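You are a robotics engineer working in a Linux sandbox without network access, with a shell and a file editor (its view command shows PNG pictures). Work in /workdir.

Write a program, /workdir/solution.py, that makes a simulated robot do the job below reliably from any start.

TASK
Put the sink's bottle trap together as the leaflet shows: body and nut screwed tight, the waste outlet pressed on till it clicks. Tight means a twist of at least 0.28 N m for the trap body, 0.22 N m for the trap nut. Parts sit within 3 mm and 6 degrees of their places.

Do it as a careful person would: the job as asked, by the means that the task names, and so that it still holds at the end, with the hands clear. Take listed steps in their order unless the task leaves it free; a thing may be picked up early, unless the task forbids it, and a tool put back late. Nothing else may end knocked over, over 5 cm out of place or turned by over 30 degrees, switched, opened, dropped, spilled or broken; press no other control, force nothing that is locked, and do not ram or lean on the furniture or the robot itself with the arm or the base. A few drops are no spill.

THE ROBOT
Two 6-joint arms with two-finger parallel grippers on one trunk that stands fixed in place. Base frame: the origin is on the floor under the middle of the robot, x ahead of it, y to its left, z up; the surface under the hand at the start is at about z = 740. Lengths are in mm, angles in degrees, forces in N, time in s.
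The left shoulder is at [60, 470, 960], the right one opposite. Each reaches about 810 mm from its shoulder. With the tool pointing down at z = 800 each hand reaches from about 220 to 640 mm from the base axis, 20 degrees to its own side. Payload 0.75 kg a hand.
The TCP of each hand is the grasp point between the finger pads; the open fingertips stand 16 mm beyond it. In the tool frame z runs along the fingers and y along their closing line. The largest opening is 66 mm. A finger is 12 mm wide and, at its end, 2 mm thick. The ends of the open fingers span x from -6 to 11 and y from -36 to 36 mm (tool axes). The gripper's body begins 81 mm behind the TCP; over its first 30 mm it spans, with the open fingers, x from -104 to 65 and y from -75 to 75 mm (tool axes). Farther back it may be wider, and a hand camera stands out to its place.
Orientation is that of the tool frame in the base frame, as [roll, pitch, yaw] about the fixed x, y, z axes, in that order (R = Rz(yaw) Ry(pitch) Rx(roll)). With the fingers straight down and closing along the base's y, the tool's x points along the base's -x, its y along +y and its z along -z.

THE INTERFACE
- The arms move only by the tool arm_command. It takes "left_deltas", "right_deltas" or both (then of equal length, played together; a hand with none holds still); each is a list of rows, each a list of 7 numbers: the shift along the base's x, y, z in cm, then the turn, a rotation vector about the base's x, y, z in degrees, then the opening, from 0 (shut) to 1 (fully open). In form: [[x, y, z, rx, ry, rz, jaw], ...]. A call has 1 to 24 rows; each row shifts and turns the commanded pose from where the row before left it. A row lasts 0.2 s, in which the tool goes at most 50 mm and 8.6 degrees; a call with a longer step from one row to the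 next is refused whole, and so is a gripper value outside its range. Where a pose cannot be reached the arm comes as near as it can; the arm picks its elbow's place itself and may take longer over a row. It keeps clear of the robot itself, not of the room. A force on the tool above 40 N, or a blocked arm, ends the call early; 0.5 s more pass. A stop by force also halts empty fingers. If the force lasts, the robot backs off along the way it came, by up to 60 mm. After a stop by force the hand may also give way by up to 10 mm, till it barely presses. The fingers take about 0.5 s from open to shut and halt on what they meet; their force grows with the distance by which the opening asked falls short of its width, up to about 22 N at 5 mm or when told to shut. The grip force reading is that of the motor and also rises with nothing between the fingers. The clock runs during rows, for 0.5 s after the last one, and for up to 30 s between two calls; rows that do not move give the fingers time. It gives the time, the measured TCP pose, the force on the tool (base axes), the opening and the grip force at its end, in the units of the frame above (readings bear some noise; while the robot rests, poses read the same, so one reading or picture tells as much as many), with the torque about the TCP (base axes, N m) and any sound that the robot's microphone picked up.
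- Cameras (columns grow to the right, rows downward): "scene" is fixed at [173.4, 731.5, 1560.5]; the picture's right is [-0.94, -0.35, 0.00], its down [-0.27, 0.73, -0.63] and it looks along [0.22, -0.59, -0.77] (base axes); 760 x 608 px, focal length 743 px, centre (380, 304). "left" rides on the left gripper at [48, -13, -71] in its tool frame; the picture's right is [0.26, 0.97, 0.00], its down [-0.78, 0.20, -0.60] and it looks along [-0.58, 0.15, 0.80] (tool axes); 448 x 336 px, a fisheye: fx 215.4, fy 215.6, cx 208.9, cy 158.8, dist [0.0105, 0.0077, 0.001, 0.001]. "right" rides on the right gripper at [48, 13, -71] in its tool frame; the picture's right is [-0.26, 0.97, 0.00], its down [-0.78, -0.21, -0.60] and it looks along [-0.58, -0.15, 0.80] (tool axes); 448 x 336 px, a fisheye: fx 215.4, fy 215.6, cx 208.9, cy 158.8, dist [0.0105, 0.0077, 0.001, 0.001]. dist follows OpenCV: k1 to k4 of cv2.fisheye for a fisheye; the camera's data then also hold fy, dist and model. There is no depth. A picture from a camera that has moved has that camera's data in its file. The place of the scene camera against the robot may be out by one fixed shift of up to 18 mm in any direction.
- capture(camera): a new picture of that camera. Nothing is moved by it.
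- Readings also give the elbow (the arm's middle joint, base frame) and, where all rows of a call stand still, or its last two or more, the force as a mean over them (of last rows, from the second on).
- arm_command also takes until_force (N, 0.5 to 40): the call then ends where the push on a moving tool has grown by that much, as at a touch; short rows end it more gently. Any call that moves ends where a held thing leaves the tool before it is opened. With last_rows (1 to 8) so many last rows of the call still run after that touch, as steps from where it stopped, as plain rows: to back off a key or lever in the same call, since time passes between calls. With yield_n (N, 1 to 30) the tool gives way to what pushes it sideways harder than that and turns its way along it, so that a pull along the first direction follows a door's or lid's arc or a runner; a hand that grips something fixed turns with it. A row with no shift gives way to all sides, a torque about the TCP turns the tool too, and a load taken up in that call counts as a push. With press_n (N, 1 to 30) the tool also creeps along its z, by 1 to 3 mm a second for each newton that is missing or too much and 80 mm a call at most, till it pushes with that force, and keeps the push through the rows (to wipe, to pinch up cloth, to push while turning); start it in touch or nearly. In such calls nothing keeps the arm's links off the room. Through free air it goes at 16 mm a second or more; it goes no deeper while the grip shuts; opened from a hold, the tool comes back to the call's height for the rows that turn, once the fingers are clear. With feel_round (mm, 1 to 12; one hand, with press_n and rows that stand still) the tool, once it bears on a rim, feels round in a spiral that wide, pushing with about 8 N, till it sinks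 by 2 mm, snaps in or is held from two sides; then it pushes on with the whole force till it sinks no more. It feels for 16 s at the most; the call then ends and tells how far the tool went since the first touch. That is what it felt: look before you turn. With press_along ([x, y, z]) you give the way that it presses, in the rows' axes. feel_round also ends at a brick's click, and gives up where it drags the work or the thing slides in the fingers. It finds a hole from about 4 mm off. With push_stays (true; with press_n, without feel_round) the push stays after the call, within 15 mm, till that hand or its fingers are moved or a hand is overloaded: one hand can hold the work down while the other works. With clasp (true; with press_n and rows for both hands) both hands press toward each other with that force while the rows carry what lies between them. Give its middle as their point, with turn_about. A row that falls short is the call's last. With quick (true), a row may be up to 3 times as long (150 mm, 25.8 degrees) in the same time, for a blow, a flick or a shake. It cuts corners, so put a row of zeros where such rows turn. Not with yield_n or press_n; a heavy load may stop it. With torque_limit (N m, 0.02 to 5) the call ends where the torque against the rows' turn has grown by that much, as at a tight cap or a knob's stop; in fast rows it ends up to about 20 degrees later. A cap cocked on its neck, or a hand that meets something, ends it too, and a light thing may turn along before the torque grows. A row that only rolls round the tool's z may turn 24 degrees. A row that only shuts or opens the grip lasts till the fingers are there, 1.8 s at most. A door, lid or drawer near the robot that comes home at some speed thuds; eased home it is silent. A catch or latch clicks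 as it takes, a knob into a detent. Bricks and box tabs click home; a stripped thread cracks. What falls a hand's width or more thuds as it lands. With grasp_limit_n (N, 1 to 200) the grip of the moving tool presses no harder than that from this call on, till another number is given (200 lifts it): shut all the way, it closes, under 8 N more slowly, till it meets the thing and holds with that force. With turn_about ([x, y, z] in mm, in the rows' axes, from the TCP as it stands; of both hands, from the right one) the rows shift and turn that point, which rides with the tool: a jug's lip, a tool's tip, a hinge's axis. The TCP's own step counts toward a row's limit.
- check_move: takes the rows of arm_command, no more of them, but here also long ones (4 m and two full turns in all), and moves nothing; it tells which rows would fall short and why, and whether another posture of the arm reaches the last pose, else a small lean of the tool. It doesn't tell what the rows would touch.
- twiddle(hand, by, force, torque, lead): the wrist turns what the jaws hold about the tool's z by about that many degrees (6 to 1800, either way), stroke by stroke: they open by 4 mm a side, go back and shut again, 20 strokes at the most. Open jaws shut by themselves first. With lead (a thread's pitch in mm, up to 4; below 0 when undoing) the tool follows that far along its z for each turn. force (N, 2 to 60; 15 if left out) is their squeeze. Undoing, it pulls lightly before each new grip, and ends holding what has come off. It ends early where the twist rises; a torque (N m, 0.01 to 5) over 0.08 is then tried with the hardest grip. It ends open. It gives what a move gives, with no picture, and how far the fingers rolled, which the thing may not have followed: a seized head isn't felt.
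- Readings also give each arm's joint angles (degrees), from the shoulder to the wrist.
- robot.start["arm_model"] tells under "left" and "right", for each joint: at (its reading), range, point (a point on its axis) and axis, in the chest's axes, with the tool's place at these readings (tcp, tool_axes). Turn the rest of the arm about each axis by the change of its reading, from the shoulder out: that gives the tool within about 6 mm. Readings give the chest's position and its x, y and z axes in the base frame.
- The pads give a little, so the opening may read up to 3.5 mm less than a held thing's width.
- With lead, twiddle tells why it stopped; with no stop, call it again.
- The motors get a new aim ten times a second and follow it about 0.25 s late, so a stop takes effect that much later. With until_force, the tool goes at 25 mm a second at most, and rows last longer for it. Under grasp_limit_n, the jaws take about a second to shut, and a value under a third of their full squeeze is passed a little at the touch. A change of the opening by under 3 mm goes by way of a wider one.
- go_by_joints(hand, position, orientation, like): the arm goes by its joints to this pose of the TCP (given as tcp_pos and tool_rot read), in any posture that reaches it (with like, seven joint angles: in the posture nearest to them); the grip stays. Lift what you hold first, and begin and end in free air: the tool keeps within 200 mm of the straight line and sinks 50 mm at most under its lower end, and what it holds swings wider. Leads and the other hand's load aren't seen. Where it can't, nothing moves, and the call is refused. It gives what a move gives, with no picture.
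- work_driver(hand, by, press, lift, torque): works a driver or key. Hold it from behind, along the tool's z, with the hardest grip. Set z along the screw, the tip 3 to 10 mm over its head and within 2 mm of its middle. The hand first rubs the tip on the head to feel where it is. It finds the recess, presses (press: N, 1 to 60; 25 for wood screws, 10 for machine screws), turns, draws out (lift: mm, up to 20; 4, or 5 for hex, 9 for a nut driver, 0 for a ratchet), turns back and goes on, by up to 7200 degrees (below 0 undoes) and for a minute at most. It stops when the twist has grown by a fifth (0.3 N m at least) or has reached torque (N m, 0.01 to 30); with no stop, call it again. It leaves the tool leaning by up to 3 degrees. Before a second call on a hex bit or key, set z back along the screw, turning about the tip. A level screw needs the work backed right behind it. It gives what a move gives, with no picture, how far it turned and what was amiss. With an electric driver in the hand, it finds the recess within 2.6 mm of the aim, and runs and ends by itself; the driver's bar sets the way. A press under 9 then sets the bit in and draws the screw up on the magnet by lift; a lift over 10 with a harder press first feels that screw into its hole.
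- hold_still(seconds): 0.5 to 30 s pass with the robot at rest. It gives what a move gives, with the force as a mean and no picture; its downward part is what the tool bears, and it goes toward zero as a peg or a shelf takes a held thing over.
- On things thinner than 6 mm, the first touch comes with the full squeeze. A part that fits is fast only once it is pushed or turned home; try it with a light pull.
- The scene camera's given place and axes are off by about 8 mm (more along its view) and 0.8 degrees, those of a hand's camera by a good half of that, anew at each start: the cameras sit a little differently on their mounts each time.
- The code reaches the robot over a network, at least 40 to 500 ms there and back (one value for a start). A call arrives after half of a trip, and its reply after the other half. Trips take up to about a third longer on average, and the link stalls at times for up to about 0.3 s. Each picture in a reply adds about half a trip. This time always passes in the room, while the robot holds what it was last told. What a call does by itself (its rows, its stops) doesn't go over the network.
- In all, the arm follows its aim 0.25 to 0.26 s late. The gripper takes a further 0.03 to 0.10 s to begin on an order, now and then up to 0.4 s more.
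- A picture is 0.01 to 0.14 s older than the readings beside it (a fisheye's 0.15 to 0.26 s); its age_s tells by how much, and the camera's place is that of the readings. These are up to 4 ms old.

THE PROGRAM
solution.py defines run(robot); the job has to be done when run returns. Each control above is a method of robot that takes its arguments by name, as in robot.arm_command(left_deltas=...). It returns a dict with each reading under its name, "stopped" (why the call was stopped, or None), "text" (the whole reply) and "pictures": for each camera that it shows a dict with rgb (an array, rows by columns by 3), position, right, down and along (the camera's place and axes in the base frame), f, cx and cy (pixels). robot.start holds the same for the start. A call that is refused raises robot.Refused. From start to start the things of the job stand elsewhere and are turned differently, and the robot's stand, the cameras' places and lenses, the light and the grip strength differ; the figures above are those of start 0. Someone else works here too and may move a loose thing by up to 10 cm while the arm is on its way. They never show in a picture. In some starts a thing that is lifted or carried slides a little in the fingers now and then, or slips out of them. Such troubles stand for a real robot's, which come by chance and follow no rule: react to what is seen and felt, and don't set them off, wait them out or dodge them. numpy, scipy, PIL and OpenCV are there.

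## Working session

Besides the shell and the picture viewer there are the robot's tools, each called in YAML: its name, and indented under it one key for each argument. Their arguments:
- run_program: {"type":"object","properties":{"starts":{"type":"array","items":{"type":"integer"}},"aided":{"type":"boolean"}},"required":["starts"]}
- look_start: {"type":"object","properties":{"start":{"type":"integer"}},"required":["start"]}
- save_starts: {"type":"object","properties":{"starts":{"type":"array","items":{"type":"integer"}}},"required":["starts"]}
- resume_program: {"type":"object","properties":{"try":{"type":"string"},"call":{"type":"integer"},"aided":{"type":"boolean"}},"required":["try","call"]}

Start 0 reads:
time_s: 0.0
left_tcp_pos: [362.3, 286.3, 1000.9]
left_tool_rot: [179.4, -1.1, 179.9]
left_force: [0.0, 0.5, 0.0]
left_moment: [-0.02, -0.02, -0.01]
left_gripper_width: 66.1
left_gripper_force: 0.1
left_joint angles: [31.3, 0.8, 0.0, 100.5, 0.0, 80.0, 31.1]
left_elbow: [113.8, 434.9, 1256.3]
right_tcp_pos: [338.4, -96.0, 971.0]
right_tool_rot: [-179.0, -0.8, -179.7]
right_force: [-0.3, 0.5, 0.0]
right_moment: [-0.03, 0.01, 0.01]
right_gripper_width: 66.1
right_gripper_force: 0.0
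right_joint angles: [53.3, 23.3, 0.0, 74.5, 0.1, 83.4, 52.9]
right_elbow: [162.1, -330.5, 1212.0]
chest position: [-0.0, 0.2, 960.0]
chest axes: [[1.0, 0.0, 0.0], [0.0, 1.0, 0.0], [0.0, 0.0, 1.0]]
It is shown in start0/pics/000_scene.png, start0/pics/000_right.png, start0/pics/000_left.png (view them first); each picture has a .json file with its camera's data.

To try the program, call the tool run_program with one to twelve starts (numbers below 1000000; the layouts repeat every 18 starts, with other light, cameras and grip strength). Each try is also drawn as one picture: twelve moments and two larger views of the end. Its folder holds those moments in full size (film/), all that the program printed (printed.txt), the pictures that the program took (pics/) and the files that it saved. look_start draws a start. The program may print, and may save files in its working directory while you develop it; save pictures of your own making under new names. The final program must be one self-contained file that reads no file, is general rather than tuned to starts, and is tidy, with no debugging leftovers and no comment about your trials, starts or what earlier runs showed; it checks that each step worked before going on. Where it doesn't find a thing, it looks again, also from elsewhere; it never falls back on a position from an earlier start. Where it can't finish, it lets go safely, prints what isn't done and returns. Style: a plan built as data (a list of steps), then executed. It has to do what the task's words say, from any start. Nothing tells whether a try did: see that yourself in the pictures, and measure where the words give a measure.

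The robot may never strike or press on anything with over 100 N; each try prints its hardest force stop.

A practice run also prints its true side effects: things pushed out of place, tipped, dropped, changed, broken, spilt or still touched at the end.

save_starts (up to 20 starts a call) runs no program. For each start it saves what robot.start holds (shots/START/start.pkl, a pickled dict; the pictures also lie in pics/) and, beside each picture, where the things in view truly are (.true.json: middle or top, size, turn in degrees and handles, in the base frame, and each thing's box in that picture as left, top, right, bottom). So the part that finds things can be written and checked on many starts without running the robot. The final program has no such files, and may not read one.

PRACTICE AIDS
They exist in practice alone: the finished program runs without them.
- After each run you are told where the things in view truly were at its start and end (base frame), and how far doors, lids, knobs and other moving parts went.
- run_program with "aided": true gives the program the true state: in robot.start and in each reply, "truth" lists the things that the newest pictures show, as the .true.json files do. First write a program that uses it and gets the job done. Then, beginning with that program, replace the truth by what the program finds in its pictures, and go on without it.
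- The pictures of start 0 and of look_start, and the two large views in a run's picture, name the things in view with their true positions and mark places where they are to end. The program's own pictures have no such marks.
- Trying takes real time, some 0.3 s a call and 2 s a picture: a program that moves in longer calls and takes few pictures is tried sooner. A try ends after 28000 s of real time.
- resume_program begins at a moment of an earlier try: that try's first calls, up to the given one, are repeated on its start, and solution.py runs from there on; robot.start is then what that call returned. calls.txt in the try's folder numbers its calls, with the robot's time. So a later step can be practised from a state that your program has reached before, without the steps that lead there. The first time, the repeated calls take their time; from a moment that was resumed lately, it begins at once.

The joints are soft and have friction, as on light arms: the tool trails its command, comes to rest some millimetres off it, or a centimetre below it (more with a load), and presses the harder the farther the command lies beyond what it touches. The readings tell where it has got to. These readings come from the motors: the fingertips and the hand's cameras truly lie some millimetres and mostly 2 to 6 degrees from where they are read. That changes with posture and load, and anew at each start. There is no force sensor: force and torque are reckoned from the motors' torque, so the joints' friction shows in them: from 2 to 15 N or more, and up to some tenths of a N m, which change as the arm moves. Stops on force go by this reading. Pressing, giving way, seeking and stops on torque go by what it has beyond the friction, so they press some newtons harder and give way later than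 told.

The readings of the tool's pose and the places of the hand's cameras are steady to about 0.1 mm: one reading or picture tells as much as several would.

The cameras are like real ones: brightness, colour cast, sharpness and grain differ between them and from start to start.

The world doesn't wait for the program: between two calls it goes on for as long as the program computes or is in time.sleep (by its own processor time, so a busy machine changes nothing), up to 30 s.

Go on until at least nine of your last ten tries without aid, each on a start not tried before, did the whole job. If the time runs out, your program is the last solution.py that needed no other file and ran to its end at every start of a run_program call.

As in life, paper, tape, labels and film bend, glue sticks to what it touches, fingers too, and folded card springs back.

```bash
cd /workdir && ls -laR . | head -50 && for f in start0/pics/*.json; do echo $f; cat $f; echo; done; nproc; free -g; python3 -c "import sys, cv2, numpy, scipy; print(sys.version, cv2.__version__, numpy.__version__, scipy.__version__)"; pip list 2>/dev/null
```

```text
.:
total 16
drwxr-xr-x  4 agent agent 4096 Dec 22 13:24 .
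drwxr-xr-x 22 root  root  4096 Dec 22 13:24 ..
drwxr-xr-x  2 agent agent 4096 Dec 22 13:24 pics
drwxr-xr-x  3 agent agent 4096 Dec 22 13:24 start0

./pics:
total 8
drwxr-xr-x 2 agent agent 4096 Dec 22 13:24 .
drwxr-xr-x 4 agent agent 4096 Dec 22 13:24 ..

./start0:
total 12
drwxr-xr-x 3 agent agent 4096 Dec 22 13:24 .
drwxr-xr-x 4 agent agent 4096 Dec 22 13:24 ..
drwxr-xr-x 2 agent agent 4096 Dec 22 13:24 pics

./start0/pics:
total 1032
drwxr-xr-x 2 agent agent   4096 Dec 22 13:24 .
drwxr-xr-x 3 agent agent   4096 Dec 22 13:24 ..
-rw-r--r-- 1 agent agent    268 Jan  1  1970 000_left.json
-rw-r--r-- 1 agent agent 220731 Jan  1  1970 000_left.png
-rw-r--r-- 1 agent agent    271 Jan  1  1970 000_right.json
-rw-r--r-- 1 agent agent 206641 Jan  1  1970 000_right.png
-rw-r--r-- 1 agent agent    195 Jan  1  1970 000_scene.json
-rw-r--r-- 1 agent agent 605266 Jan  1  1970 000_scene.png
start0/pics/000_left.json
{"position": [316.0, 274.1, 1072.5], "right": [-0.2548, 0.9669, 0.015], "down": [0.7859, 0.1981, 0.5858], "along": [0.5635, 0.1611, -0.8103], "f": 215.4, "cx": 208.9, "cy": 158.8, "fy": 215.6, "dist": [0.0105, 0.0077, 0.001, 0.001], "model": "fisheye", "age_s": 0.213}
start0/pics/000_right.json
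{"position": [290.7, -82.5, 1043.1], "right": [0.2493, 0.9682, -0.0192], "down": [0.7845, -0.1903, 0.5902], "along": [0.5678, -0.1623, -0.8071], "f": 215.4, "cx": 208.9, "cy": 158.8, "fy": 215.6, "dist": [0.0105, 0.0077, 0.001, 0.001], "model": "fisheye", "age_s": 0.219}
start0/pics/000_scene.json
{"position": [173.4, 731.5, 1560.5], "right": [-0.9367, -0.3501, 0.0], "down": [-0.271, 0.7252, -0.633], "along": [0.2216, -0.5929, -0.7742], "f": 742.6, "cx": 380.0, "cy": 304.0, "age_s": 0.035}
2
               total        used        free      shared  buff/cache   available
Mem:               3           0           3           0           0           3
Swap:              0           0           0
3.13.15 (main, Aug  5 2026, 12:25:43) [GCC 15.3.0] 4.12.0 2.3.5 1.16.1
```

View /workdir/start0/pics/000_scene.png

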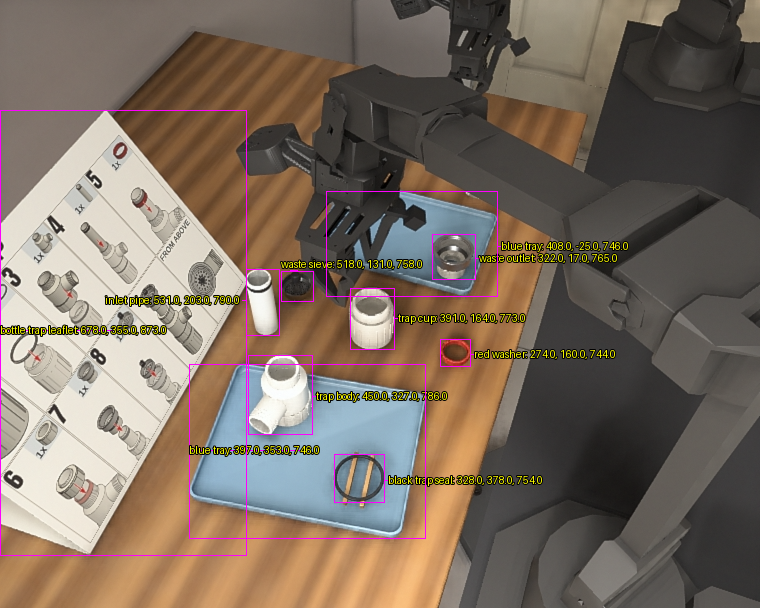

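View /workdir/start0/pics/000_right.png

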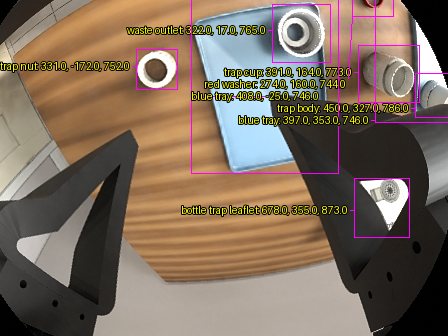

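View /workdir/start0/pics/000_left.png

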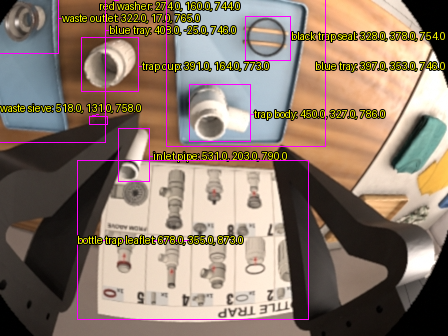

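save_starts:
  starts: [0,1,2,3,4,5,6,7,8,9,10,11,12,13,14,15,16,17]

```text
shots/0: start.pkl, pics/000_scene.true.json, pics/000_right.true.json, pics/000_left.true.json
shots/1: start.pkl, pics/000_scene.true.json, pics/000_right.true.json, pics/000_left.true.json
shots/2: start.pkl, pics/000_scene.true.json, pics/000_right.true.json, pics/000_left.true.json
shots/3: start.pkl, pics/000_scene.true.json, pics/000_right.true.json, pics/000_left.true.json
shots/4: start.pkl, pics/000_scene.true.json, pics/000_right.true.json, pics/000_left.true.json
shots/5: start.pkl, pics/000_scene.true.json, pics/000_right.true.json, pics/000_left.true.json
shots/6: start.pkl, pics/000_scene.true.json, pics/000_right.true.json, pics/000_left.true.json
shots/7: start.pkl, pics/000_scene.true.json, pics/000_right.true.json, pics/000_left.true.json
shots/8: start.pkl, pics/000_scene.true.json, pics/000_right.true.json, pics/000_left.true.json
shots/9: start.pkl, pics/000_scene.true.json, pics/000_right.true.json, pics/000_left.true.json
shots/10: start.pkl, pics/000_scene.true.json, pics/000_right.true.json, pics/000_left.true.json
shots/11: start.pkl, pics/000_scene.true.json, pics/000_right.true.json, pics/000_left.true.json
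shots/12: start.pkl, pics/000_scene.true.json, pics/000_right.true.json, pics/000_left.true.json
shots/13: start.pkl, pics/000_scene.true.json, pics/000_right.true.json, pics/000_left.true.json
shots/14: start.pkl, pics/000_scene.true.json, pics/000_right.true.json, pics/000_left.true.json
shots/15: start.pkl, pics/000_scene.true.json, pics/000_right.true.json, pics/000_left.true.json
shots/16: start.pkl, pics/000_scene.true.json, pics/000_right.true.json, pics/000_left.true.json
shots/17: start.pkl, pics/000_scene.true.json, pics/000_right.true.json, pics/000_left.true.json
```

```bash
cd /workdir && ls shots/0 shots/0/pics; cat shots/0/pics/000_scene.true.json; echo; cat shots/0/pics/000_right.true.json; python3 -c "
import pickle
s=pickle.load(open('shots/0/start.pkl','rb'))
for k,v in s.items():
    if k=='pictures':
        for c,p in v.items(): print(c,{a:(b if a!='rgb' else b.shape) for a,b in p.items()})
    else: print(k,repr(v))
"
```

```text
shots/0:
pics
start.pkl

shots/0/pics:
000_left.json
000_left.png
000_left.true.json
000_right.json
000_right.png
000_right.true.json
000_scene.json
000_scene.png
000_scene.true.json
{"time_s": 0.0, "things": [{"name": "trap cup", "centre": [391.0, 164.0, 773.0], "size": [58.0, 58.0, 66.0], "yaw": -10.0, "tilt": 0, "foot_top_z": [740.0, 806.0], "box": [350, 288, 394, 349]}, {"name": "black trap seal", "centre": [328.0, 378.0, 754.0], "size": [58.0, 58.0, 4.0], "yaw": -81.0, "tilt": 0, "foot_top_z": [752.0, 756.0], "box": [334, 454, 384, 502]}, {"name": "inlet pipe", "centre": [531.0, 203.0, 790.0], "size": [31.0, 31.0, 100.0], "yaw": 147.0, "tilt": 0, "foot_top_z": [740.0, 840.0], "box": [246, 269, 279, 335]}, {"name": "red washer", "centre": [274.0, 160.0, 744.0], "size": [39.0, 39.0, 9.0], "yaw": -125.0, "tilt": 0, "foot_top_z":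 [740.0, 749.0], "box": [440, 339, 470, 366]}, {"name": "waste sieve", "centre": [518.0, 131.0, 758.0], "size": [44.0, 44.0, 37.0], "yaw": 79.0, "tilt": 0, "foot_top_z": [740.0, 777.0], "box": [281, 271, 313, 301]}, {"name": "trap body", "centre": [450.0, 327.0, 786.0], "size": [87.0, 58.0, 84.0], "yaw": 83.0, "tilt": 0, "foot_top_z": [744.0, 828.0], "box": [248, 355, 312, 434]}, {"name": "trap nut", "centre": [331.0, -172.0, 752.0], "size": [48.0, 48.0, 24.0], "yaw": 65.0, "tilt": 0, "foot_top_z": [740.0, 764.0]}, {"name": "waste outlet", "centre": [322.0, 17.0, 765.0], "size": [59.0, 59.0, 42.0], "yaw": -52.0, "tilt": 0, "foot_top_z": [744.0, 786.0], "box": [432, 234, 475, 279]}, {"name": "blue tray", "centre": [408.0, -25.0, 746.0], "size": [170.0, 250.0, 13.0], "yaw": -90.0, "tilt": 0, "foot_top_z": [740.0, 753.0], "box": [326, 191, 497, 296]}, {"name": "blue tray", "centre": [397.0, 353.0, 746.0], "size": [190.0, 250.0, 13.0], "yaw": -81.0, "tilt": 0, "foot_top_z": [740.0, 753.0], "box": [189, 364, 425, 538]}, {"name": "bottle trap leaflet", "centre": [678.0, 355.0, 873.0], "size": [420.0, 193.0, 265.0], "yaw": -88.0, "tilt": 0, "foot_top_z": [740.0, 1005.0], "box": [0, 110, 246, 555]}]}
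{"time_s": 0.0, "things": [{"name": "trap cup", "centre": [391.0, 164.0, 773.0], "size": [58.0, 58.0, 66.0], "yaw": -10.0, "tilt": 0, "foot_top_z": [740.0, 806.0], "box": [358, 45, 419, 102]}, {"name": "black trap seal", "centre": [328.0, 378.0, 754.0], "size": [58.0, 58.0, 4.0], "yaw": -81.0, "tilt": 0, "foot_top_z": [752.0, 756.0]}, {"name": "inlet pipe", "centre": [531.0, 203.0, 790.0], "size": [31.0, 31.0, 100.0], "yaw": 147.0, "tilt": 0, "foot_top_z": [740.0, 840.0]}, {"name": "red washer", "centre": [274.0, 160.0, 744.0], "size": [39.0, 39.0, 9.0], "yaw": -125.0, "tilt": 0, "foot_top_z": [740.0, 749.0], "box": [352, -26, 393, 16]}, {"name": "waste sieve", "centre": [518.0, 131.0, 758.0], "size": [44.0, 44.0, 37.0], "yaw": 79.0, "tilt": 0, "foot_top_z": [740.0, 777.0]}, {"name": "trap body", "centre": [450.0, 327.0, 786.0], "size": [87.0, 58.0, 84.0], "yaw": 83.0, "tilt": 0, "foot_top_z": [744.0, 828.0], "box": [415, 73, 459, 117]}, {"name": "trap nut", "centre": [331.0, -172.0, 752.0], "size": [48.0, 48.0, 24.0], "yaw": 65.0, "tilt": 0, "foot_top_z": [740.0, 764.0], "box": [136, 49, 177, 89]}, {"name": "waste outlet", "centre": [322.0, 17.0, 765.0], "size": [59.0, 59.0, 42.0], "yaw": -52.0, "tilt": 0, "foot_top_z": [744.0, 786.0], "box": [272, 4, 330, 62]}, {"name": "blue tray", "centre": [408.0, -25.0, 746.0], "size": [170.0, 250.0, 13.0], "yaw": -90.0, "tilt": 0, "foot_top_z": [740.0, 753.0], "box": [191, -9, 338, 173]}, {"name": "blue tray", "centre": [397.0, 353.0, 746.0], "size": [190.0, 250.0, 13.0], "yaw": -81.0, "tilt": 0, "foot_top_z": [740.0, 753.0], "box": [375, -23, 459, 122]}, {"name": "bottle trap leaflet", "centre": [678.0, 355.0, 873.0], "size": [420.0, 193.0, 265.0], "yaw": -88.0, "tilt": 0, "foot_top_z": [740.0, 1005.0], "box": [354, 178, 409, 237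]}]}stopped None
text 'time_s: 0.0\nleft_tcp_pos: [362.3, 286.3, 1000.9]\nleft_tool_rot: [179.4, -1.1, 179.9]\nleft_force: [0.0, 0.5, 0.0]\nleft_moment: [-0.02, -0.02, -0.01]\nleft_gripper_width: 66.1\nleft_gripper_force: 0.1\nleft_joint angles: [31.3, 0.8, 0.0, 100.5, 0.0, 80.0, 31.1]\nleft_elbow: [113.8, 434.9, 1256.3]\nright_tcp_pos: [338.4, -96.0, 971.0]\nright_tool_rot: [-179.0, -0.8, -179.7]\nright_force: [-0.3, 0.5, 0.0]\nright_moment: [-0.03, 0.01, 0.01]\nright_gripper_width: 66.1\nright_gripper_force: 0.0\nright_joint angles: [53.3, 23.3, 0.0, 74.5, 0.1, 83.4, 52.9]\nright_elbow: [162.1, -330.5, 1212.0]\nchest position: [-0.0, 0.2, 960.0]\nchest axes: [[1.0, 0.0, 0.0], [0.0, 1.0, 0.0], [0.0, 0.0, 1.0]]'
time_s 0.0
left_tcp_pos [362.3, 286.3, 1000.9]
left_tool_rot [179.4, -1.1, 179.9]
left_force [0.0, 0.5, 0.0]
left_moment [-0.02, -0.02, -0.01]
left_gripper_width 66.1
left_gripper_force 0.1
left_joint angles [31.3, 0.8, 0.0, 100.5, 0.0, 80.0, 31.1]
left_elbow [113.8, 434.9, 1256.3]
right_tcp_pos [338.4, -96.0, 971.0]
right_tool_rot [-179.0, -0.8, -179.7]
right_force [-0.3, 0.5, 0.0]
right_moment [-0.03, 0.01, 0.01]
right_gripper_width 66.1
right_gripper_force 0.0
right_joint angles [53.3, 23.3, 0.0, 74.5, 0.1, 83.4, 52.9]
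right_elbow [162.1, -330.5, 1212.0]
chest position [-0.0, 0.2, 960.0]
chest axes [[1.0, 0.0, 0.0], [0.0, 1.0, 0.0], [0.0, 0.0, 1.0]]
scene {'position': array([ 173.4,  731.5, 1560.5]), 'right': array([-0.9367, -0.3501,  0.    ]), 'down': array([-0.271 ,  0.7252, -0.633 ]), 'along': array([ 0.2216, -0.5929, -0.7742]), 'f': 742.6, 'cx': 380.0, 'cy': 304.0, 'age_s': 0.035, 'rgb': (608, 760, 3)}
right {'position': array([ 290.7,  -82.5, 1043.1]), 'right': array([ 0.2493,  0.9682, -0.0192]), 'down': array([ 0.7845, -0.1903,  0.5902]), 'along': array([ 0.5678, -0.1623, -0.8071]), 'f': 215.4, 'cx': 208.9, 'cy': 158.8, 'fy': 215.6, 'dist': array([0.0105, 0.0077, 0.001 , 0.001 ]), 'model': 'fisheye', 'age_s': 0.219, 'rgb': (336, 448, 3)}
left {'position': array([ 316. ,  274.1, 1072.5]), 'right': array([-0.2548,  0.9669,  0.015 ]), 'down': array([0.7859, 0.1981, 0.5858]), 'along': array([ 0.5635,  0.1611, -0.8103]), 'f': 215.4, 'cx': 208.9, 'cy': 158.8, 'fy': 215.6, 'dist': array([0.0105, 0.0077, 0.001 , 0.001 ]), 'model': 'fisheye', 'age_s': 0.213, 'rgb': (336, 448, 3)}
arm_model {'left': {'at': [31.26, 0.79, 0.0, 100.46, 0.04, 80.0, 31.07], 'range': [[-175.0, 175.0], [-104.0, 70.0], [0.0, 0.0], [2.0, 178.0], [-175.0, 175.0], [-105.0, 126.0], [-175.0, 175.0]], 'point': [[60.0, 470.0, -48.0], [60.0, 470.0, 0.0], [60.0, 470.0, 0.0], [114.4, 437.0, 299.1], [282.1, 335.2, 260.1], [366.0, 284.3, 240.6], [364.0, 285.4, 135.9]], 'axis': [[0.0, 0.0, -1.0], [0.5189, 0.8548, 0.0], [0.0, 0.0, 0.0], [0.5189, 0.8548, 0.0], [-0.8384, 0.5089, 0.1952], [0.5188, 0.8549, -0.0007], [0.0191, -0.0108, 0.9998]], 'slides': [False, False, False, False, False, False, False], 'tcp': [362.2, 286.4, 40.9], 'tool_axes': [[-0.9998, 0.0023, 0.0184], [0.0025, 0.9999, 0.0108], [-0.0183, 0.0108, -0.9998]]}, 'right':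 {'at': [53.3, 23.35, 0.0, 74.53, 0.09, 83.41, 52.94], 'range': [[-175.0, 175.0], [-104.0, 70.0], [0.0, 0.0], [2.0, 178.0], [-175.0, 175.0], [-105.0, 126.0], [-175.0, 175.0]], 'point': [[60.0, -470.0, -48.1], [60.0, -470.0, 0.0], [60.0, -470.0, 0.0], [163.7, -330.8, 251.8], [282.1, -172.0, 224.4], [341.3, -92.6, 210.7], [339.8, -94.3, 106.0]], 'axis': [[0.0, 0.0, 1.0], [-0.8018, 0.5976, 0.0], [0.0, 0.0, 0.0], [-0.8018, 0.5976, 0.0], [0.5919, 0.7943, -0.137], [-0.8017, 0.5978, 0.0016], [-0.0147, -0.017, -0.9997]], 'slides': [False, False, False, False, False, False, False], 'tcp': [338.4, -96.0, 11.0], 'tool_axes': [[-0.9999, -0.0053, 0.014], [-0.0055, 0.9998, -0.017], [-0.0139, -0.017, -0.9998]]}}
```

View /workdir/shots/0/pics/000_scene.png

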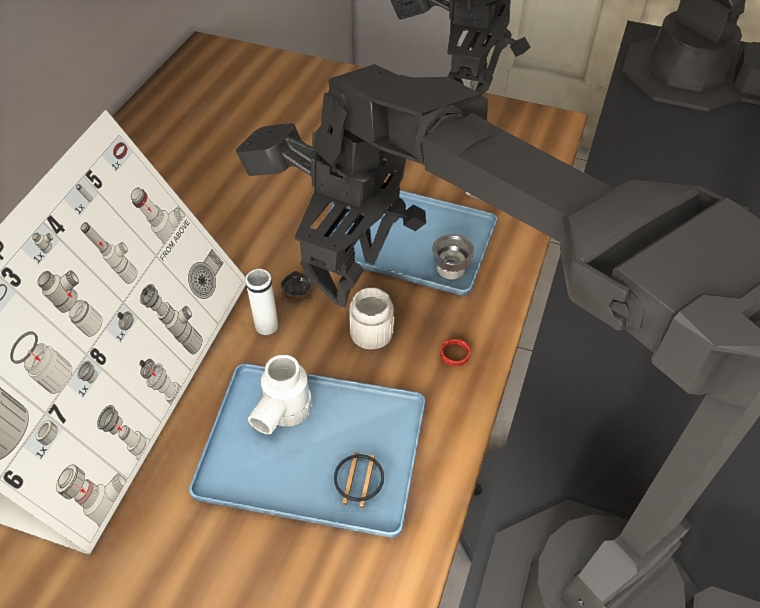

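```bash
cd /workdir && mkdir -p dev view && cat > dev/tile.py <<'E'
import cv2, numpy as np, sys
def tile(ims, cols, scale=1.0, labels=None):
    ims=[cv2.resize(i,None,fx=scale,fy=scale,interpolation=cv2.INTER_AREA if scale<1 else cv2.INTER_CUBIC) for i in ims]
    h=max(i.shape[0] for i in ims); w=max(i.shape[1] for i in ims)
    rows=(len(ims)+cols-1)//cols
    out=np.zeros((rows*h,cols*w,3),np.uint8)
    for k,i in enumerate(ims):
        if i.ndim==2: i=cv2.cvtColor(i,cv2.COLOR_GRAY2BGR)
        out[(k//cols)*h:(k//cols)*h+i.shape[0],(k%cols)*w:(k%cols)*w+i.shape[1]]=i
        if labels: 
            cv2.putText(out,str(labels[k]),((k%cols)*w+3,(k//cols)*h+14),0,0.5,(0,0,0),3)
            cv2.putText(out,str(labels[k]),((k%cols)*w+3,(k//cols)*h+14),0,0.5,(0,255,255),1)
    return out
if __name__=='__main__':
    out,cols,scale=sys.argv[1],int(sys.argv[2]),float(sys.argv[3])
    fs=sys.argv[4:]
    cv2.imwrite(out,tile([cv2.imread(f) for f in fs],cols,scale,[f.replace('/pics','').replace('.png','')[-30:] for f in fs]))
E
python3 dev/tile.py view/a.png 3 0.75 shots/{1,2,3,4,5,6,7,8,9}/pics/000_scene.png
python3 dev/tile.py view/b.png 3 0.75 shots/{10,11,12,13,14,15,16,17}/pics/000_scene.png
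python3 - <<'E'
import json,pickle
for s in range(18):
    t=json.load(open(f'shots/{s}/pics/000_scene.true.json'))['things']
    st=pickle.load(open(f'shots/{s}/start.pkl','rb'))
    print(s,st['left_tcp_pos'],st['right_tcp_pos'],st['pictures']['scene']['position'],st['pictures']['scene']['along'],st['chest position'])
    print('   ',' | '.join(f"{x['name'].split()[-1]} {int(x['centre'][0])},{int(x['centre'][1])},{int(x['foot_top_z'][0])}" for x in t))
    if s<4: print('   ',' | '.join(f"{x['name'].split()[-1]} {x['size']} {x['tilt']}" for x in t))
E
```

```text
0 [362.3, 286.3, 1000.9] [338.4, -96.0, 971.0] [ 173.4  731.5 1560.5] [ 0.2216 -0.5929 -0.7742] [-0.0, 0.2, 960.0]
    cup 391,164,740 | seal 328,378,752 | pipe 531,203,740 | washer 274,160,740 | sieve 518,131,740 | body 450,327,744 | nut 331,-172,740 | outlet 322,17,744 | tray 408,-25,740 | tray 397,353,740 | leaflet 678,355,740
    cup [58.0, 58.0, 66.0] 0 | seal [58.0, 58.0, 4.0] 0 | pipe [31.0, 31.0, 100.0] 0 | washer [39.0, 39.0, 9.0] 0 | sieve [44.0, 44.0, 37.0] 0 | body [87.0, 58.0, 84.0] 0 | nut [48.0, 48.0, 24.0] 0 | outlet [59.0, 59.0, 42.0] 0 | tray [170.0, 250.0, 13.0] 0 | tray [190.0, 250.0, 13.0] 0 | leaflet [420.0, 193.0, 265.0] 0
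1 [340.4, 243.3, 1010.8] [337.6, -100.5, 1007.5] [-100.1  949.9 2228.3] [ 0.2955 -0.4773 -0.8276] [0.1, 0.1, 960.0]
    cup 533,184,740 | seal 417,397,752 | pipe 381,-7,744 | washer 446,150,740 | sieve 313,151,740 | body 530,389,744 | nut 405,-157,740 | outlet 538,-178,740 | tray 458,-25,740 | tray 482,363,740 | leaflet 748,279,740
    cup [58.0, 58.0, 66.0] 0 | seal [58.0, 58.0, 4.0] 0 | pipe [31.0, 31.0, 100.0] 0 | washer [39.0, 39.0, 9.0] 0 | sieve [44.0, 44.0, 37.0] 0 | body [87.0, 58.0, 84.0] 0 | nut [48.0, 48.0, 24.0] 0 | outlet [59.0, 59.0, 42.0] 0 | tray [170.0, 250.0, 13.0] 0 | tray [190.0, 250.0, 13.0] 0 | leaflet [420.0, 193.0, 265.0] 0
2 [275.1, 90.0, 1086.9] [269.0, -105.2, 1072.7] [  40.7 -127.3 2025.6] [ 0.2637  0.1143 -0.9578] [-0.1, 0.1, 960.0]
    cup 437,70,740 | seal 293,299,752 | pipe 515,-203,740 | washer 272,-5,740 | sieve 455,-26,740 | body 454,279,744 | nut 283,75,740 | outlet 301,-225,744 | tray 344,-197,740 | tray 354,257,740
    cup [58.0, 58.0, 66.0] 0 | seal [58.0, 58.0, 4.0] 0 | pipe [31.0, 31.0, 100.0] 0 | washer [39.0, 39.0, 9.0] 0 | sieve [44.0, 44.0, 37.0] 0 | body [87.0, 58.0, 84.0] 0 | nut [48.0, 48.0, 24.0] 0 | outlet [59.0, 59.0, 42.0] 0 | tray [170.0, 250.0, 13.0] 0 | tray [190.0, 250.0, 13.0] 0
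3 [268.8, 110.0, 1067.7] [358.4, -214.5, 1059.2] [-208.6 -407.8 1801. ] [ 0.5354  0.422  -0.7316] [-0.1, 0.1, 960.0]
    cup 482,104,740 | seal 393,350,752 | pipe 427,-183,740 | washer 343,431,740 | sieve 529,-210,740 | body 385,98,740 | nut 552,-44,744 | outlet 579,46,740 | tray 458,-75,740 | tray 458,315,740
    cup [58.0, 58.0, 66.0] 0 | seal [58.0, 58.0, 4.0] 0 | pipe [31.0, 31.0, 100.0] 0 | washer [39.0, 39.0, 9.0] 0 | sieve [44.0, 44.0, 37.0] 0 | body [87.0, 58.0, 84.0] 0 | nut [48.0, 48.0, 24.0] 0 | outlet [59.0, 59.0, 42.0] 0 | tray [170.0, 250.0, 13.0] 0 | tray [190.0, 250.0, 13.0] 0
4 [383.8, 164.3, 971.2] [327.2, -133.3, 1000.0] [ 219.5  736.2 1438.6] [ 0.2945 -0.6834 -0.668 ] [-0.1, 0.2, 960.0]
    cup 531,24,740 | seal 288,322,752 | pipe 513,-89,744 | washer 496,129,740 | sieve 441,25,740 | body 382,312,744 | nut 303,95,740 | outlet 562,-194,740 | tray 354,289,740 | tray 409,-131,740 | leaflet 705,216,740
5 [310.1, 170.5, 1082.0] [327.4, -131.9, 1056.1] [ 193.6  785.5 1445.9] [ 0.2899 -0.6834 -0.67  ] [-0.0, -0.2, 960.0]
    cup 432,115,740 | seal 349,396,752 | pipe 449,-57,744 | washer 336,138,740 | sieve 536,182,740 | body 369,306,744 | nut 380,-85,744 | outlet 553,-36,740 | tray 408,-70,740 | tray 418,370,740
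6 [280.6, 68.6, 1056.4] [355.5, -219.2, 1013.4] [ -46.9 -657.2 1876. ] [ 0.385   0.5123 -0.7677] [-0.1, -0.1, 960.0]
    cup 317,-11,740 | seal 391,270,752 | pipe 436,31,740 | washer 310,71,740 | sieve 382,-234,744 | body 548,177,744 | nut 627,-141,740 | outlet 567,-324,740 | tray 458,-175,740 | tray 452,228,740
7 [398.0, 325.8, 1069.3] [347.9, -49.4, 970.0] [-291.4 -214.8 1357. ] [ 0.7525  0.4187 -0.5084] [0.1, 0.1, 959.9]
    cup 296,178,740 | seal 260,400,752 | pipe 455,187,740 | washer 318,321,744 | sieve 405,115,740 | body 359,500,740 | nut 527,24,740 | outlet 444,-146,740 | tray 358,-25,740 | tray 329,373,740 | leaflet 661,312,740
8 [353.8, 327.9, 1060.5] [350.2, -25.6, 969.5] [-206.5 -314.1 1404.5] [ 0.6702  0.5069 -0.5421] [0.0, -0.1, 960.0]
    cup 463,209,740 | seal 266,414,752 | pipe 372,234,740 | washer 405,107,740 | sieve 345,-8,744 | body 376,320,744 | nut 310,87,740 | outlet 506,-116,740 | tray 358,-25,740 | tray 329,375,740 | leaflet 646,311,740
9 [336.9, 105.2, 1012.3] [265.8, -114.0, 1064.4] [ 374.7 -504.6 1511.9] [ 0.0311  0.6386 -0.7689] [-0.1, -0.0, 959.9]
    cup 388,147,740 | seal 341,361,752 | pipe 612,-89,740 | washer 292,211,740 | sieve 423,-184,740 | body 420,255,744 | nut 563,-208,740 | outlet 579,110,740 | tray 458,-75,740 | tray 404,323,740
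10 [376.1, 181.7, 1012.0] [269.3, -105.4, 1062.3] [ 216.2 -559.2 1400.4] [ 0.3171  0.7345 -0.6   ] [0.0, -0.0, 960.1]
    cup 523,5,740 | seal 337,316,752 | pipe 302,27,740 | washer 516,146,740 | sieve 389,28,740 | body 443,346,744 | nut 357,109,740 | outlet 570,-106,740 | tray 403,283,740 | tray 347,-145,740 | leaflet 717,203,740
11 [373.9, 186.2, 1003.7] [344.4, -71.7, 970.4] [-167.  -864.2 2058.5] [ 0.3525  0.6105 -0.7093] [-0.0, 0.1, 960.1]
    cup 595,206,740 | seal 450,434,752 | pipe 451,-58,744 | washer 428,246,740 | sieve 385,132,740 | body 600,432,744 | nut 461,-170,740 | outlet 523,-50,744 | tray 518,-21,740 | tray 512,395,740
12 [319.5, 151.7, 1010.9] [376.3, -180.0, 1005.6] [-562.6 1550.9 2096.5] [ 0.4407 -0.6968 -0.5659] [0.2, 0.2, 960.0]
    cup 512,49,740 | seal 366,317,752 | pipe 555,-107,740 | washer 304,118,740 | sieve 424,-79,744 | body 401,96,740 | nut 283,14,740 | outlet 527,-283,740 | tray 408,-125,740 | tray 427,275,740 | leaflet 706,223,740
13 [324.8, 139.2, 1041.9] [340.7, -88.8, 996.9] [-173.7 -458.9 1390.3] [ 0.593   0.5685 -0.5702] [0.1, 0.0, 959.9]
    cup 396,90,740 | seal 284,345,752 | pipe 443,-189,740 | washer 234,153,740 | sieve 301,43,740 | body 400,299,744 | nut 475,127,740 | outlet 333,-204,740 | tray 358,-75,740 | tray 351,312,740 | leaflet 654,253,740
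14 [311.1, 168.9, 1100.5] [331.1, -121.2, 1036.8] [ 317.6  767.6 1487.1] [ 0.0657 -0.7    -0.7111] [-0.0, -0.0, 960.0]
    cup 312,80,740 | seal 293,343,752 | pipe 446,127,740 | washer 300,161,740 | sieve 455,-226,740 | body 356,252,744 | nut 509,-31,740 | outlet 349,-243,740 | tray 317,-68,740 | tray 361,313,740
15 [341.7, 90.2, 1008.5] [354.8, -220.6, 1066.7] [-383.1 1432.4 2230.4] [ 0.3459 -0.6699 -0.657 ] [-0.1, 0.2, 960.0]
    cup 459,2,740 | seal 307,259,752 | pipe 357,-214,744 | washer 211,15,740 | sieve 392,-335,740 | body 413,267,744 | nut 337,41,740 | outlet 527,-222,740 | tray 377,236,740 | tray 358,-175,740 | leaflet 670,129,740
16 [313.4, 165.1, 1087.1] [279.4, -71.7, 1058.4] [ 259.2  795.7 1442.4] [ 0.1822 -0.7249 -0.6644] [-0.1, -0.2, 960.0]
    cup 327,172,740 | seal 402,371,752 | pipe 540,77,740 | washer 337,61,740 | sieve 425,-60,744 | body 455,120,740 | nut 462,-231,740 | outlet 555,151,740 | tray 453,-78,740 | tray 464,332,740
17 [372.0, 189.9, 999.6] [340.8, -87.7, 1016.5] [ 190.1  729.7 1562.7] [ 0.2708 -0.5925 -0.7587] [-0.2, -0.2, 960.2]
    cup 491,200,740 | seal 356,432,752 | pipe 575,-33,740 | washer 346,241,740 | sieve 291,145,740 | body 459,446,744 | nut 423,-189,740 | outlet 397,156,740 | tray 408,-25,740 | tray 419,393,740 | leaflet 706,287,740
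```

View /workdir/view/a.png

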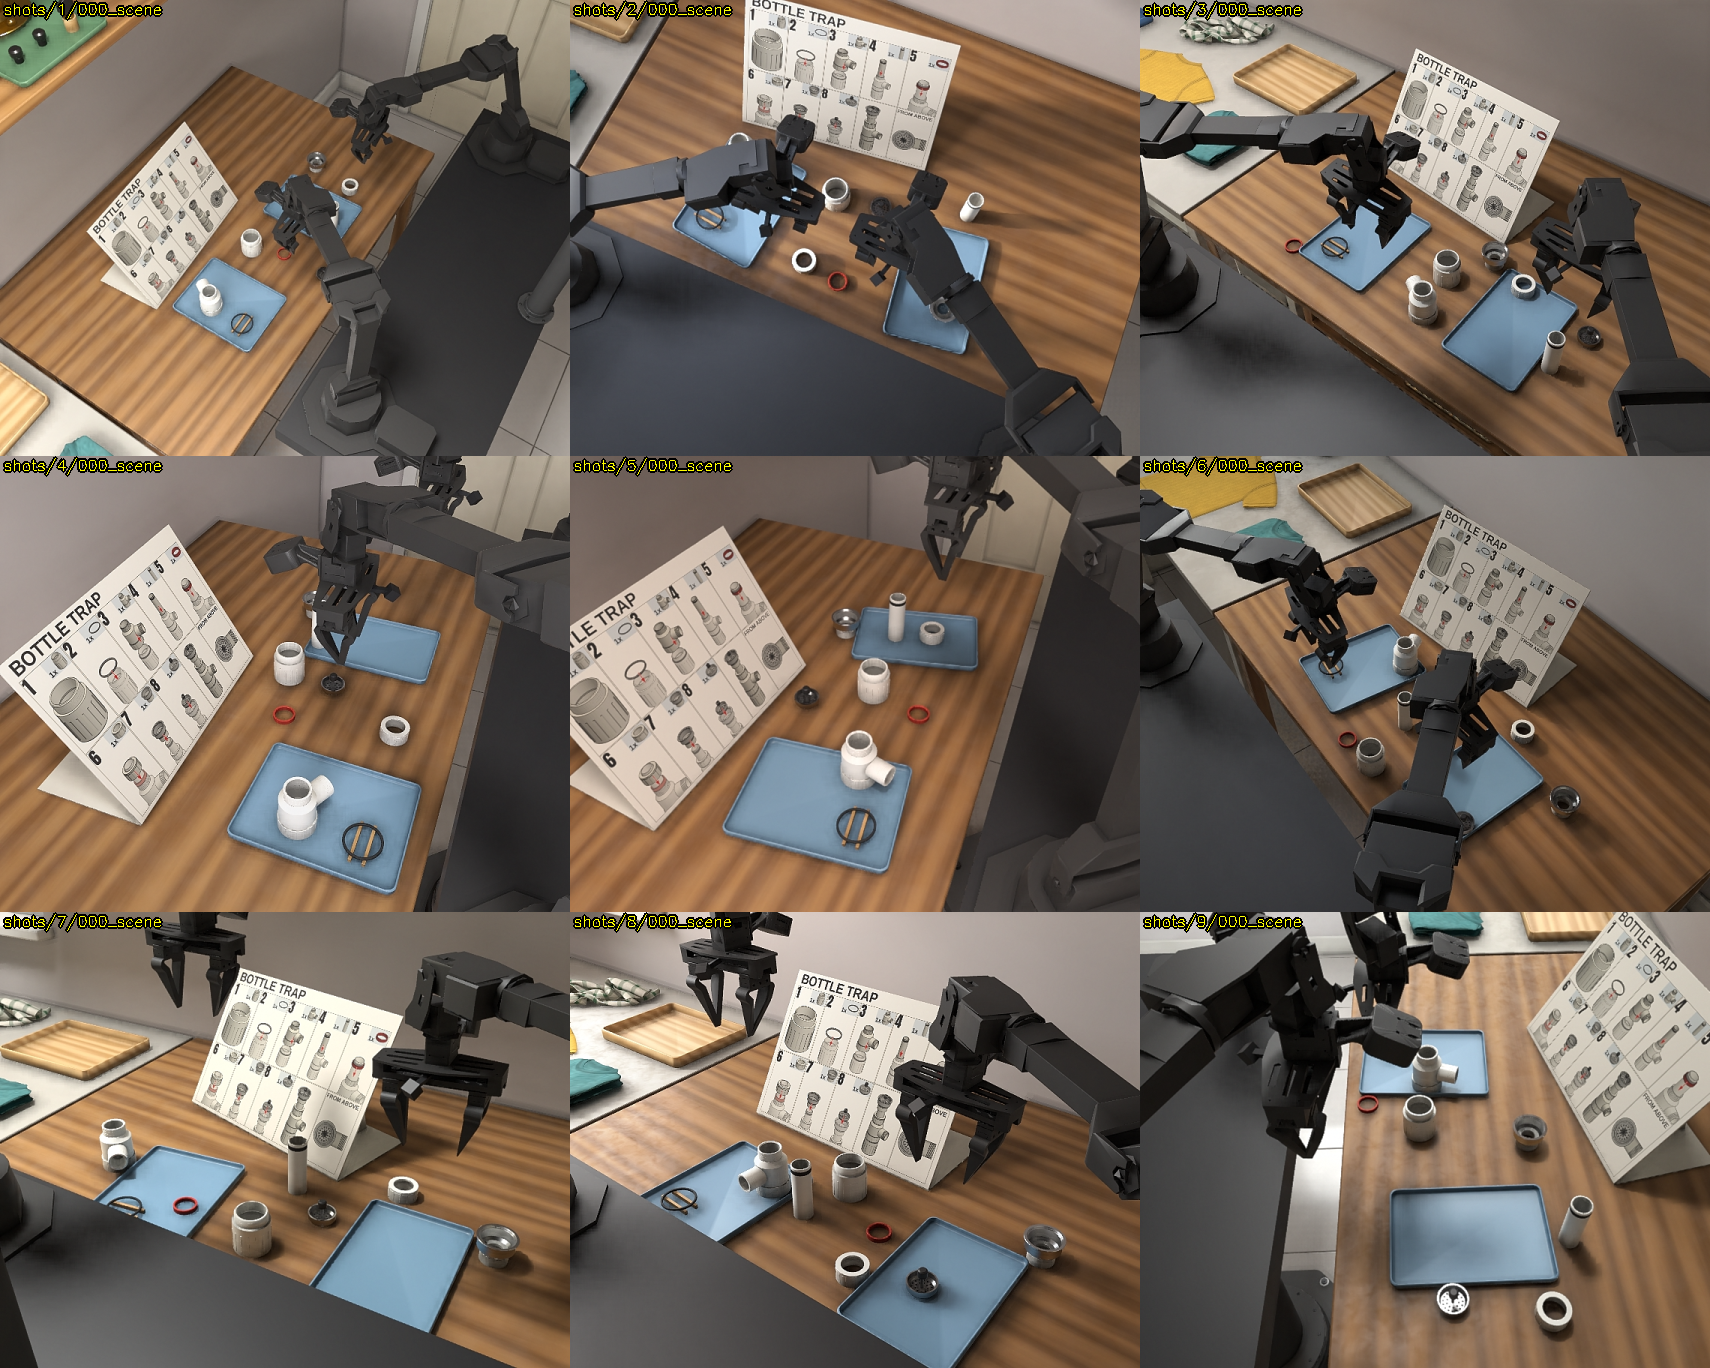

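View /workdir/view/b.png

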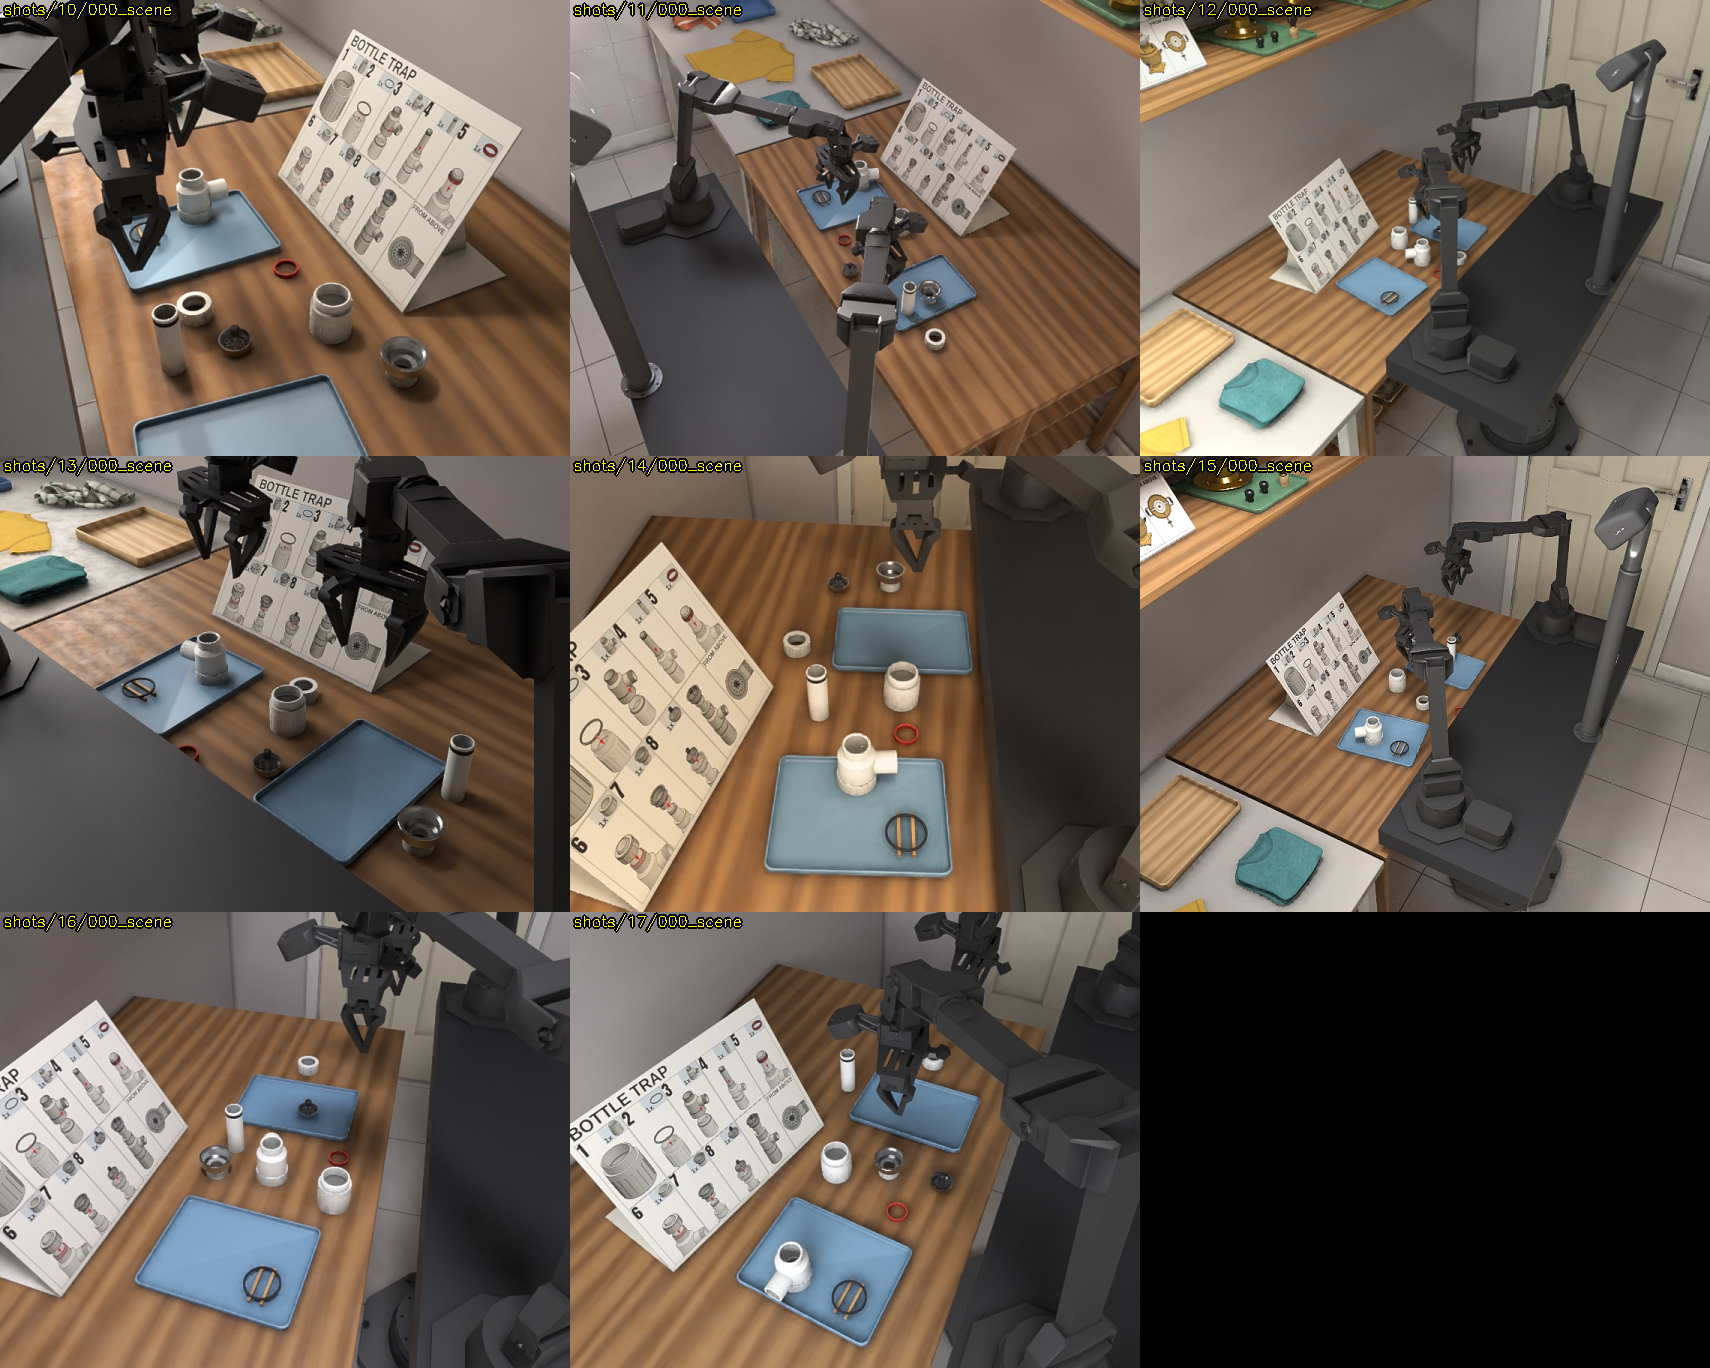

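```bash
cd /workdir && python3 - <<'E'
import cv2,numpy as np
im=cv2.imread('shots/10/pics/000_scene.png')
src=np.float32([[351,30],[523,128],[404,310],[279,173]])/0.75
dst=np.float32([[0,0],[1400,0],[1400,990],[0,990]])
cv2.imwrite('view/a.png',cv2.warpPerspective(im,cv2.getPerspectiveTransform(src,dst),(1400,990),flags=cv2.INTER_CUBIC))
E
```

```text
(no output)
```

View /workdir/view/a.png

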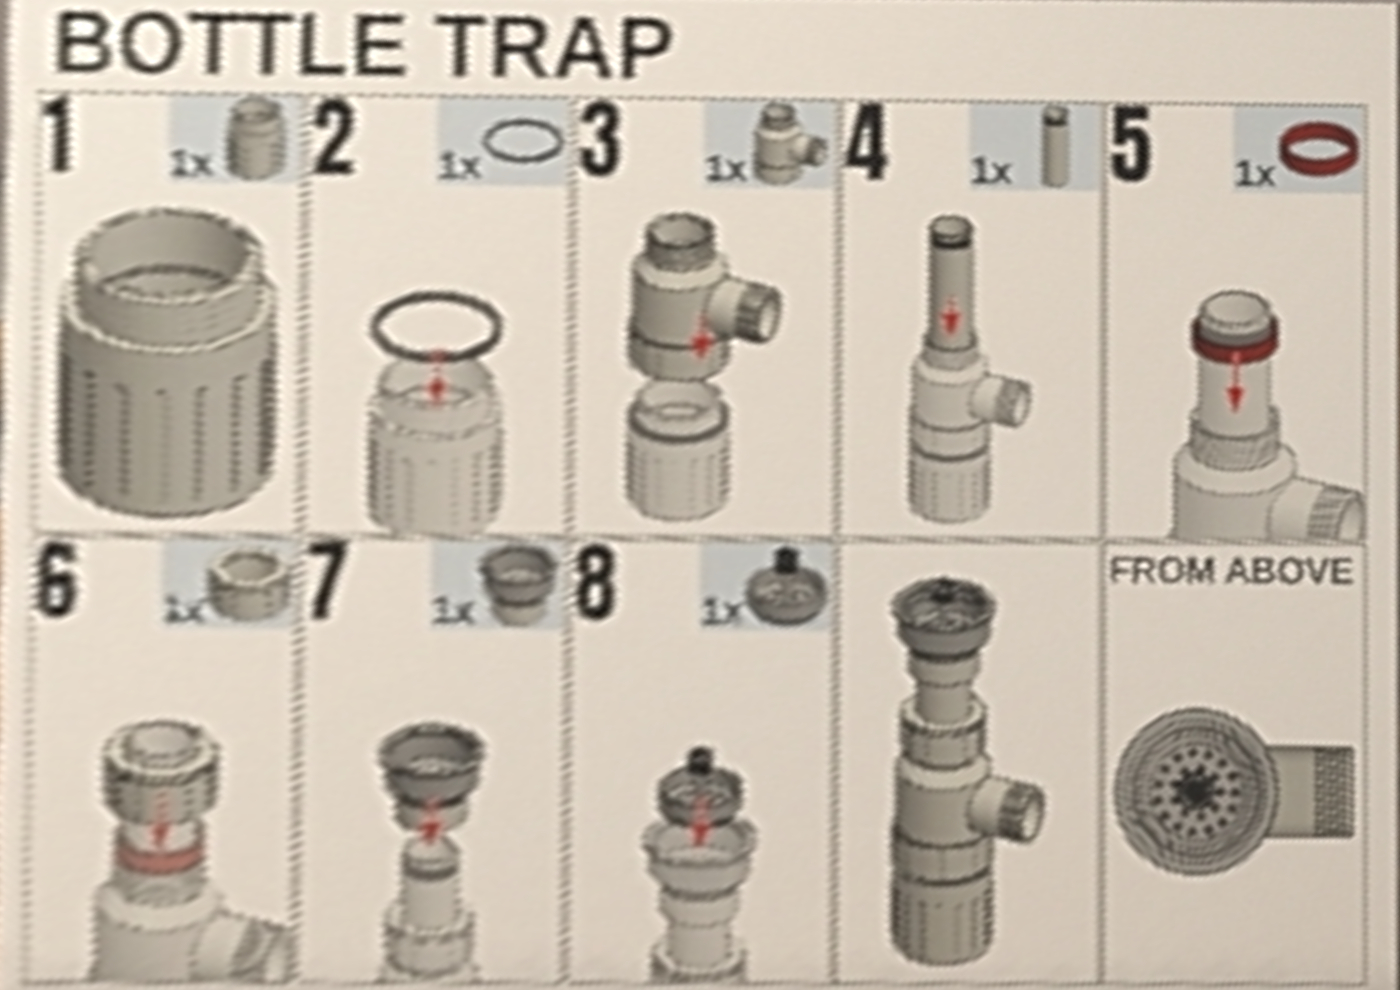

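look_start:
  start: 10

```text
time_s: 0.0
left_tcp_pos: [376.1, 181.7, 1012.0]
left_tool_rot: [179.2, -0.9, 179.8]
left_force: [0.8, -0.4, -0.6]
left_moment: [-0.02, 0.01, -0.01]
left_gripper_width: 66.2
left_gripper_force: 0.1
left_joint angles: [42.4, 14.6, 0.0, 80.0, 0.0, 86.7, 42.2]
left_elbow: [156.0, 383.1, 1236.4]
right_tcp_pos: [269.3, -105.4, 1062.3]
right_tool_rot: [-179.0, -0.6, -179.7]
right_force: [0.1, 0.6, 0.7]
right_moment: [0.02, -0.02, 0.01]
right_gripper_width: 65.9
right_gripper_force: 0.1
right_joint angles: [60.1, 13.0, 0.0, 72.6, 0.0, 95.6, 59.8]
right_elbow: [119.5, -361.0, 1239.3]
chest position: [0.0, -0.0, 960.1]
chest axes: [[1.0, 0.0, 0.0], [0.0, 1.0, 0.0], [0.0, 0.0, 1.0]]
pictures: runs/002_start10/pics/000_scene.png, runs/002_start10/pics/000_right.png, runs/002_start10/pics/000_left.png
```

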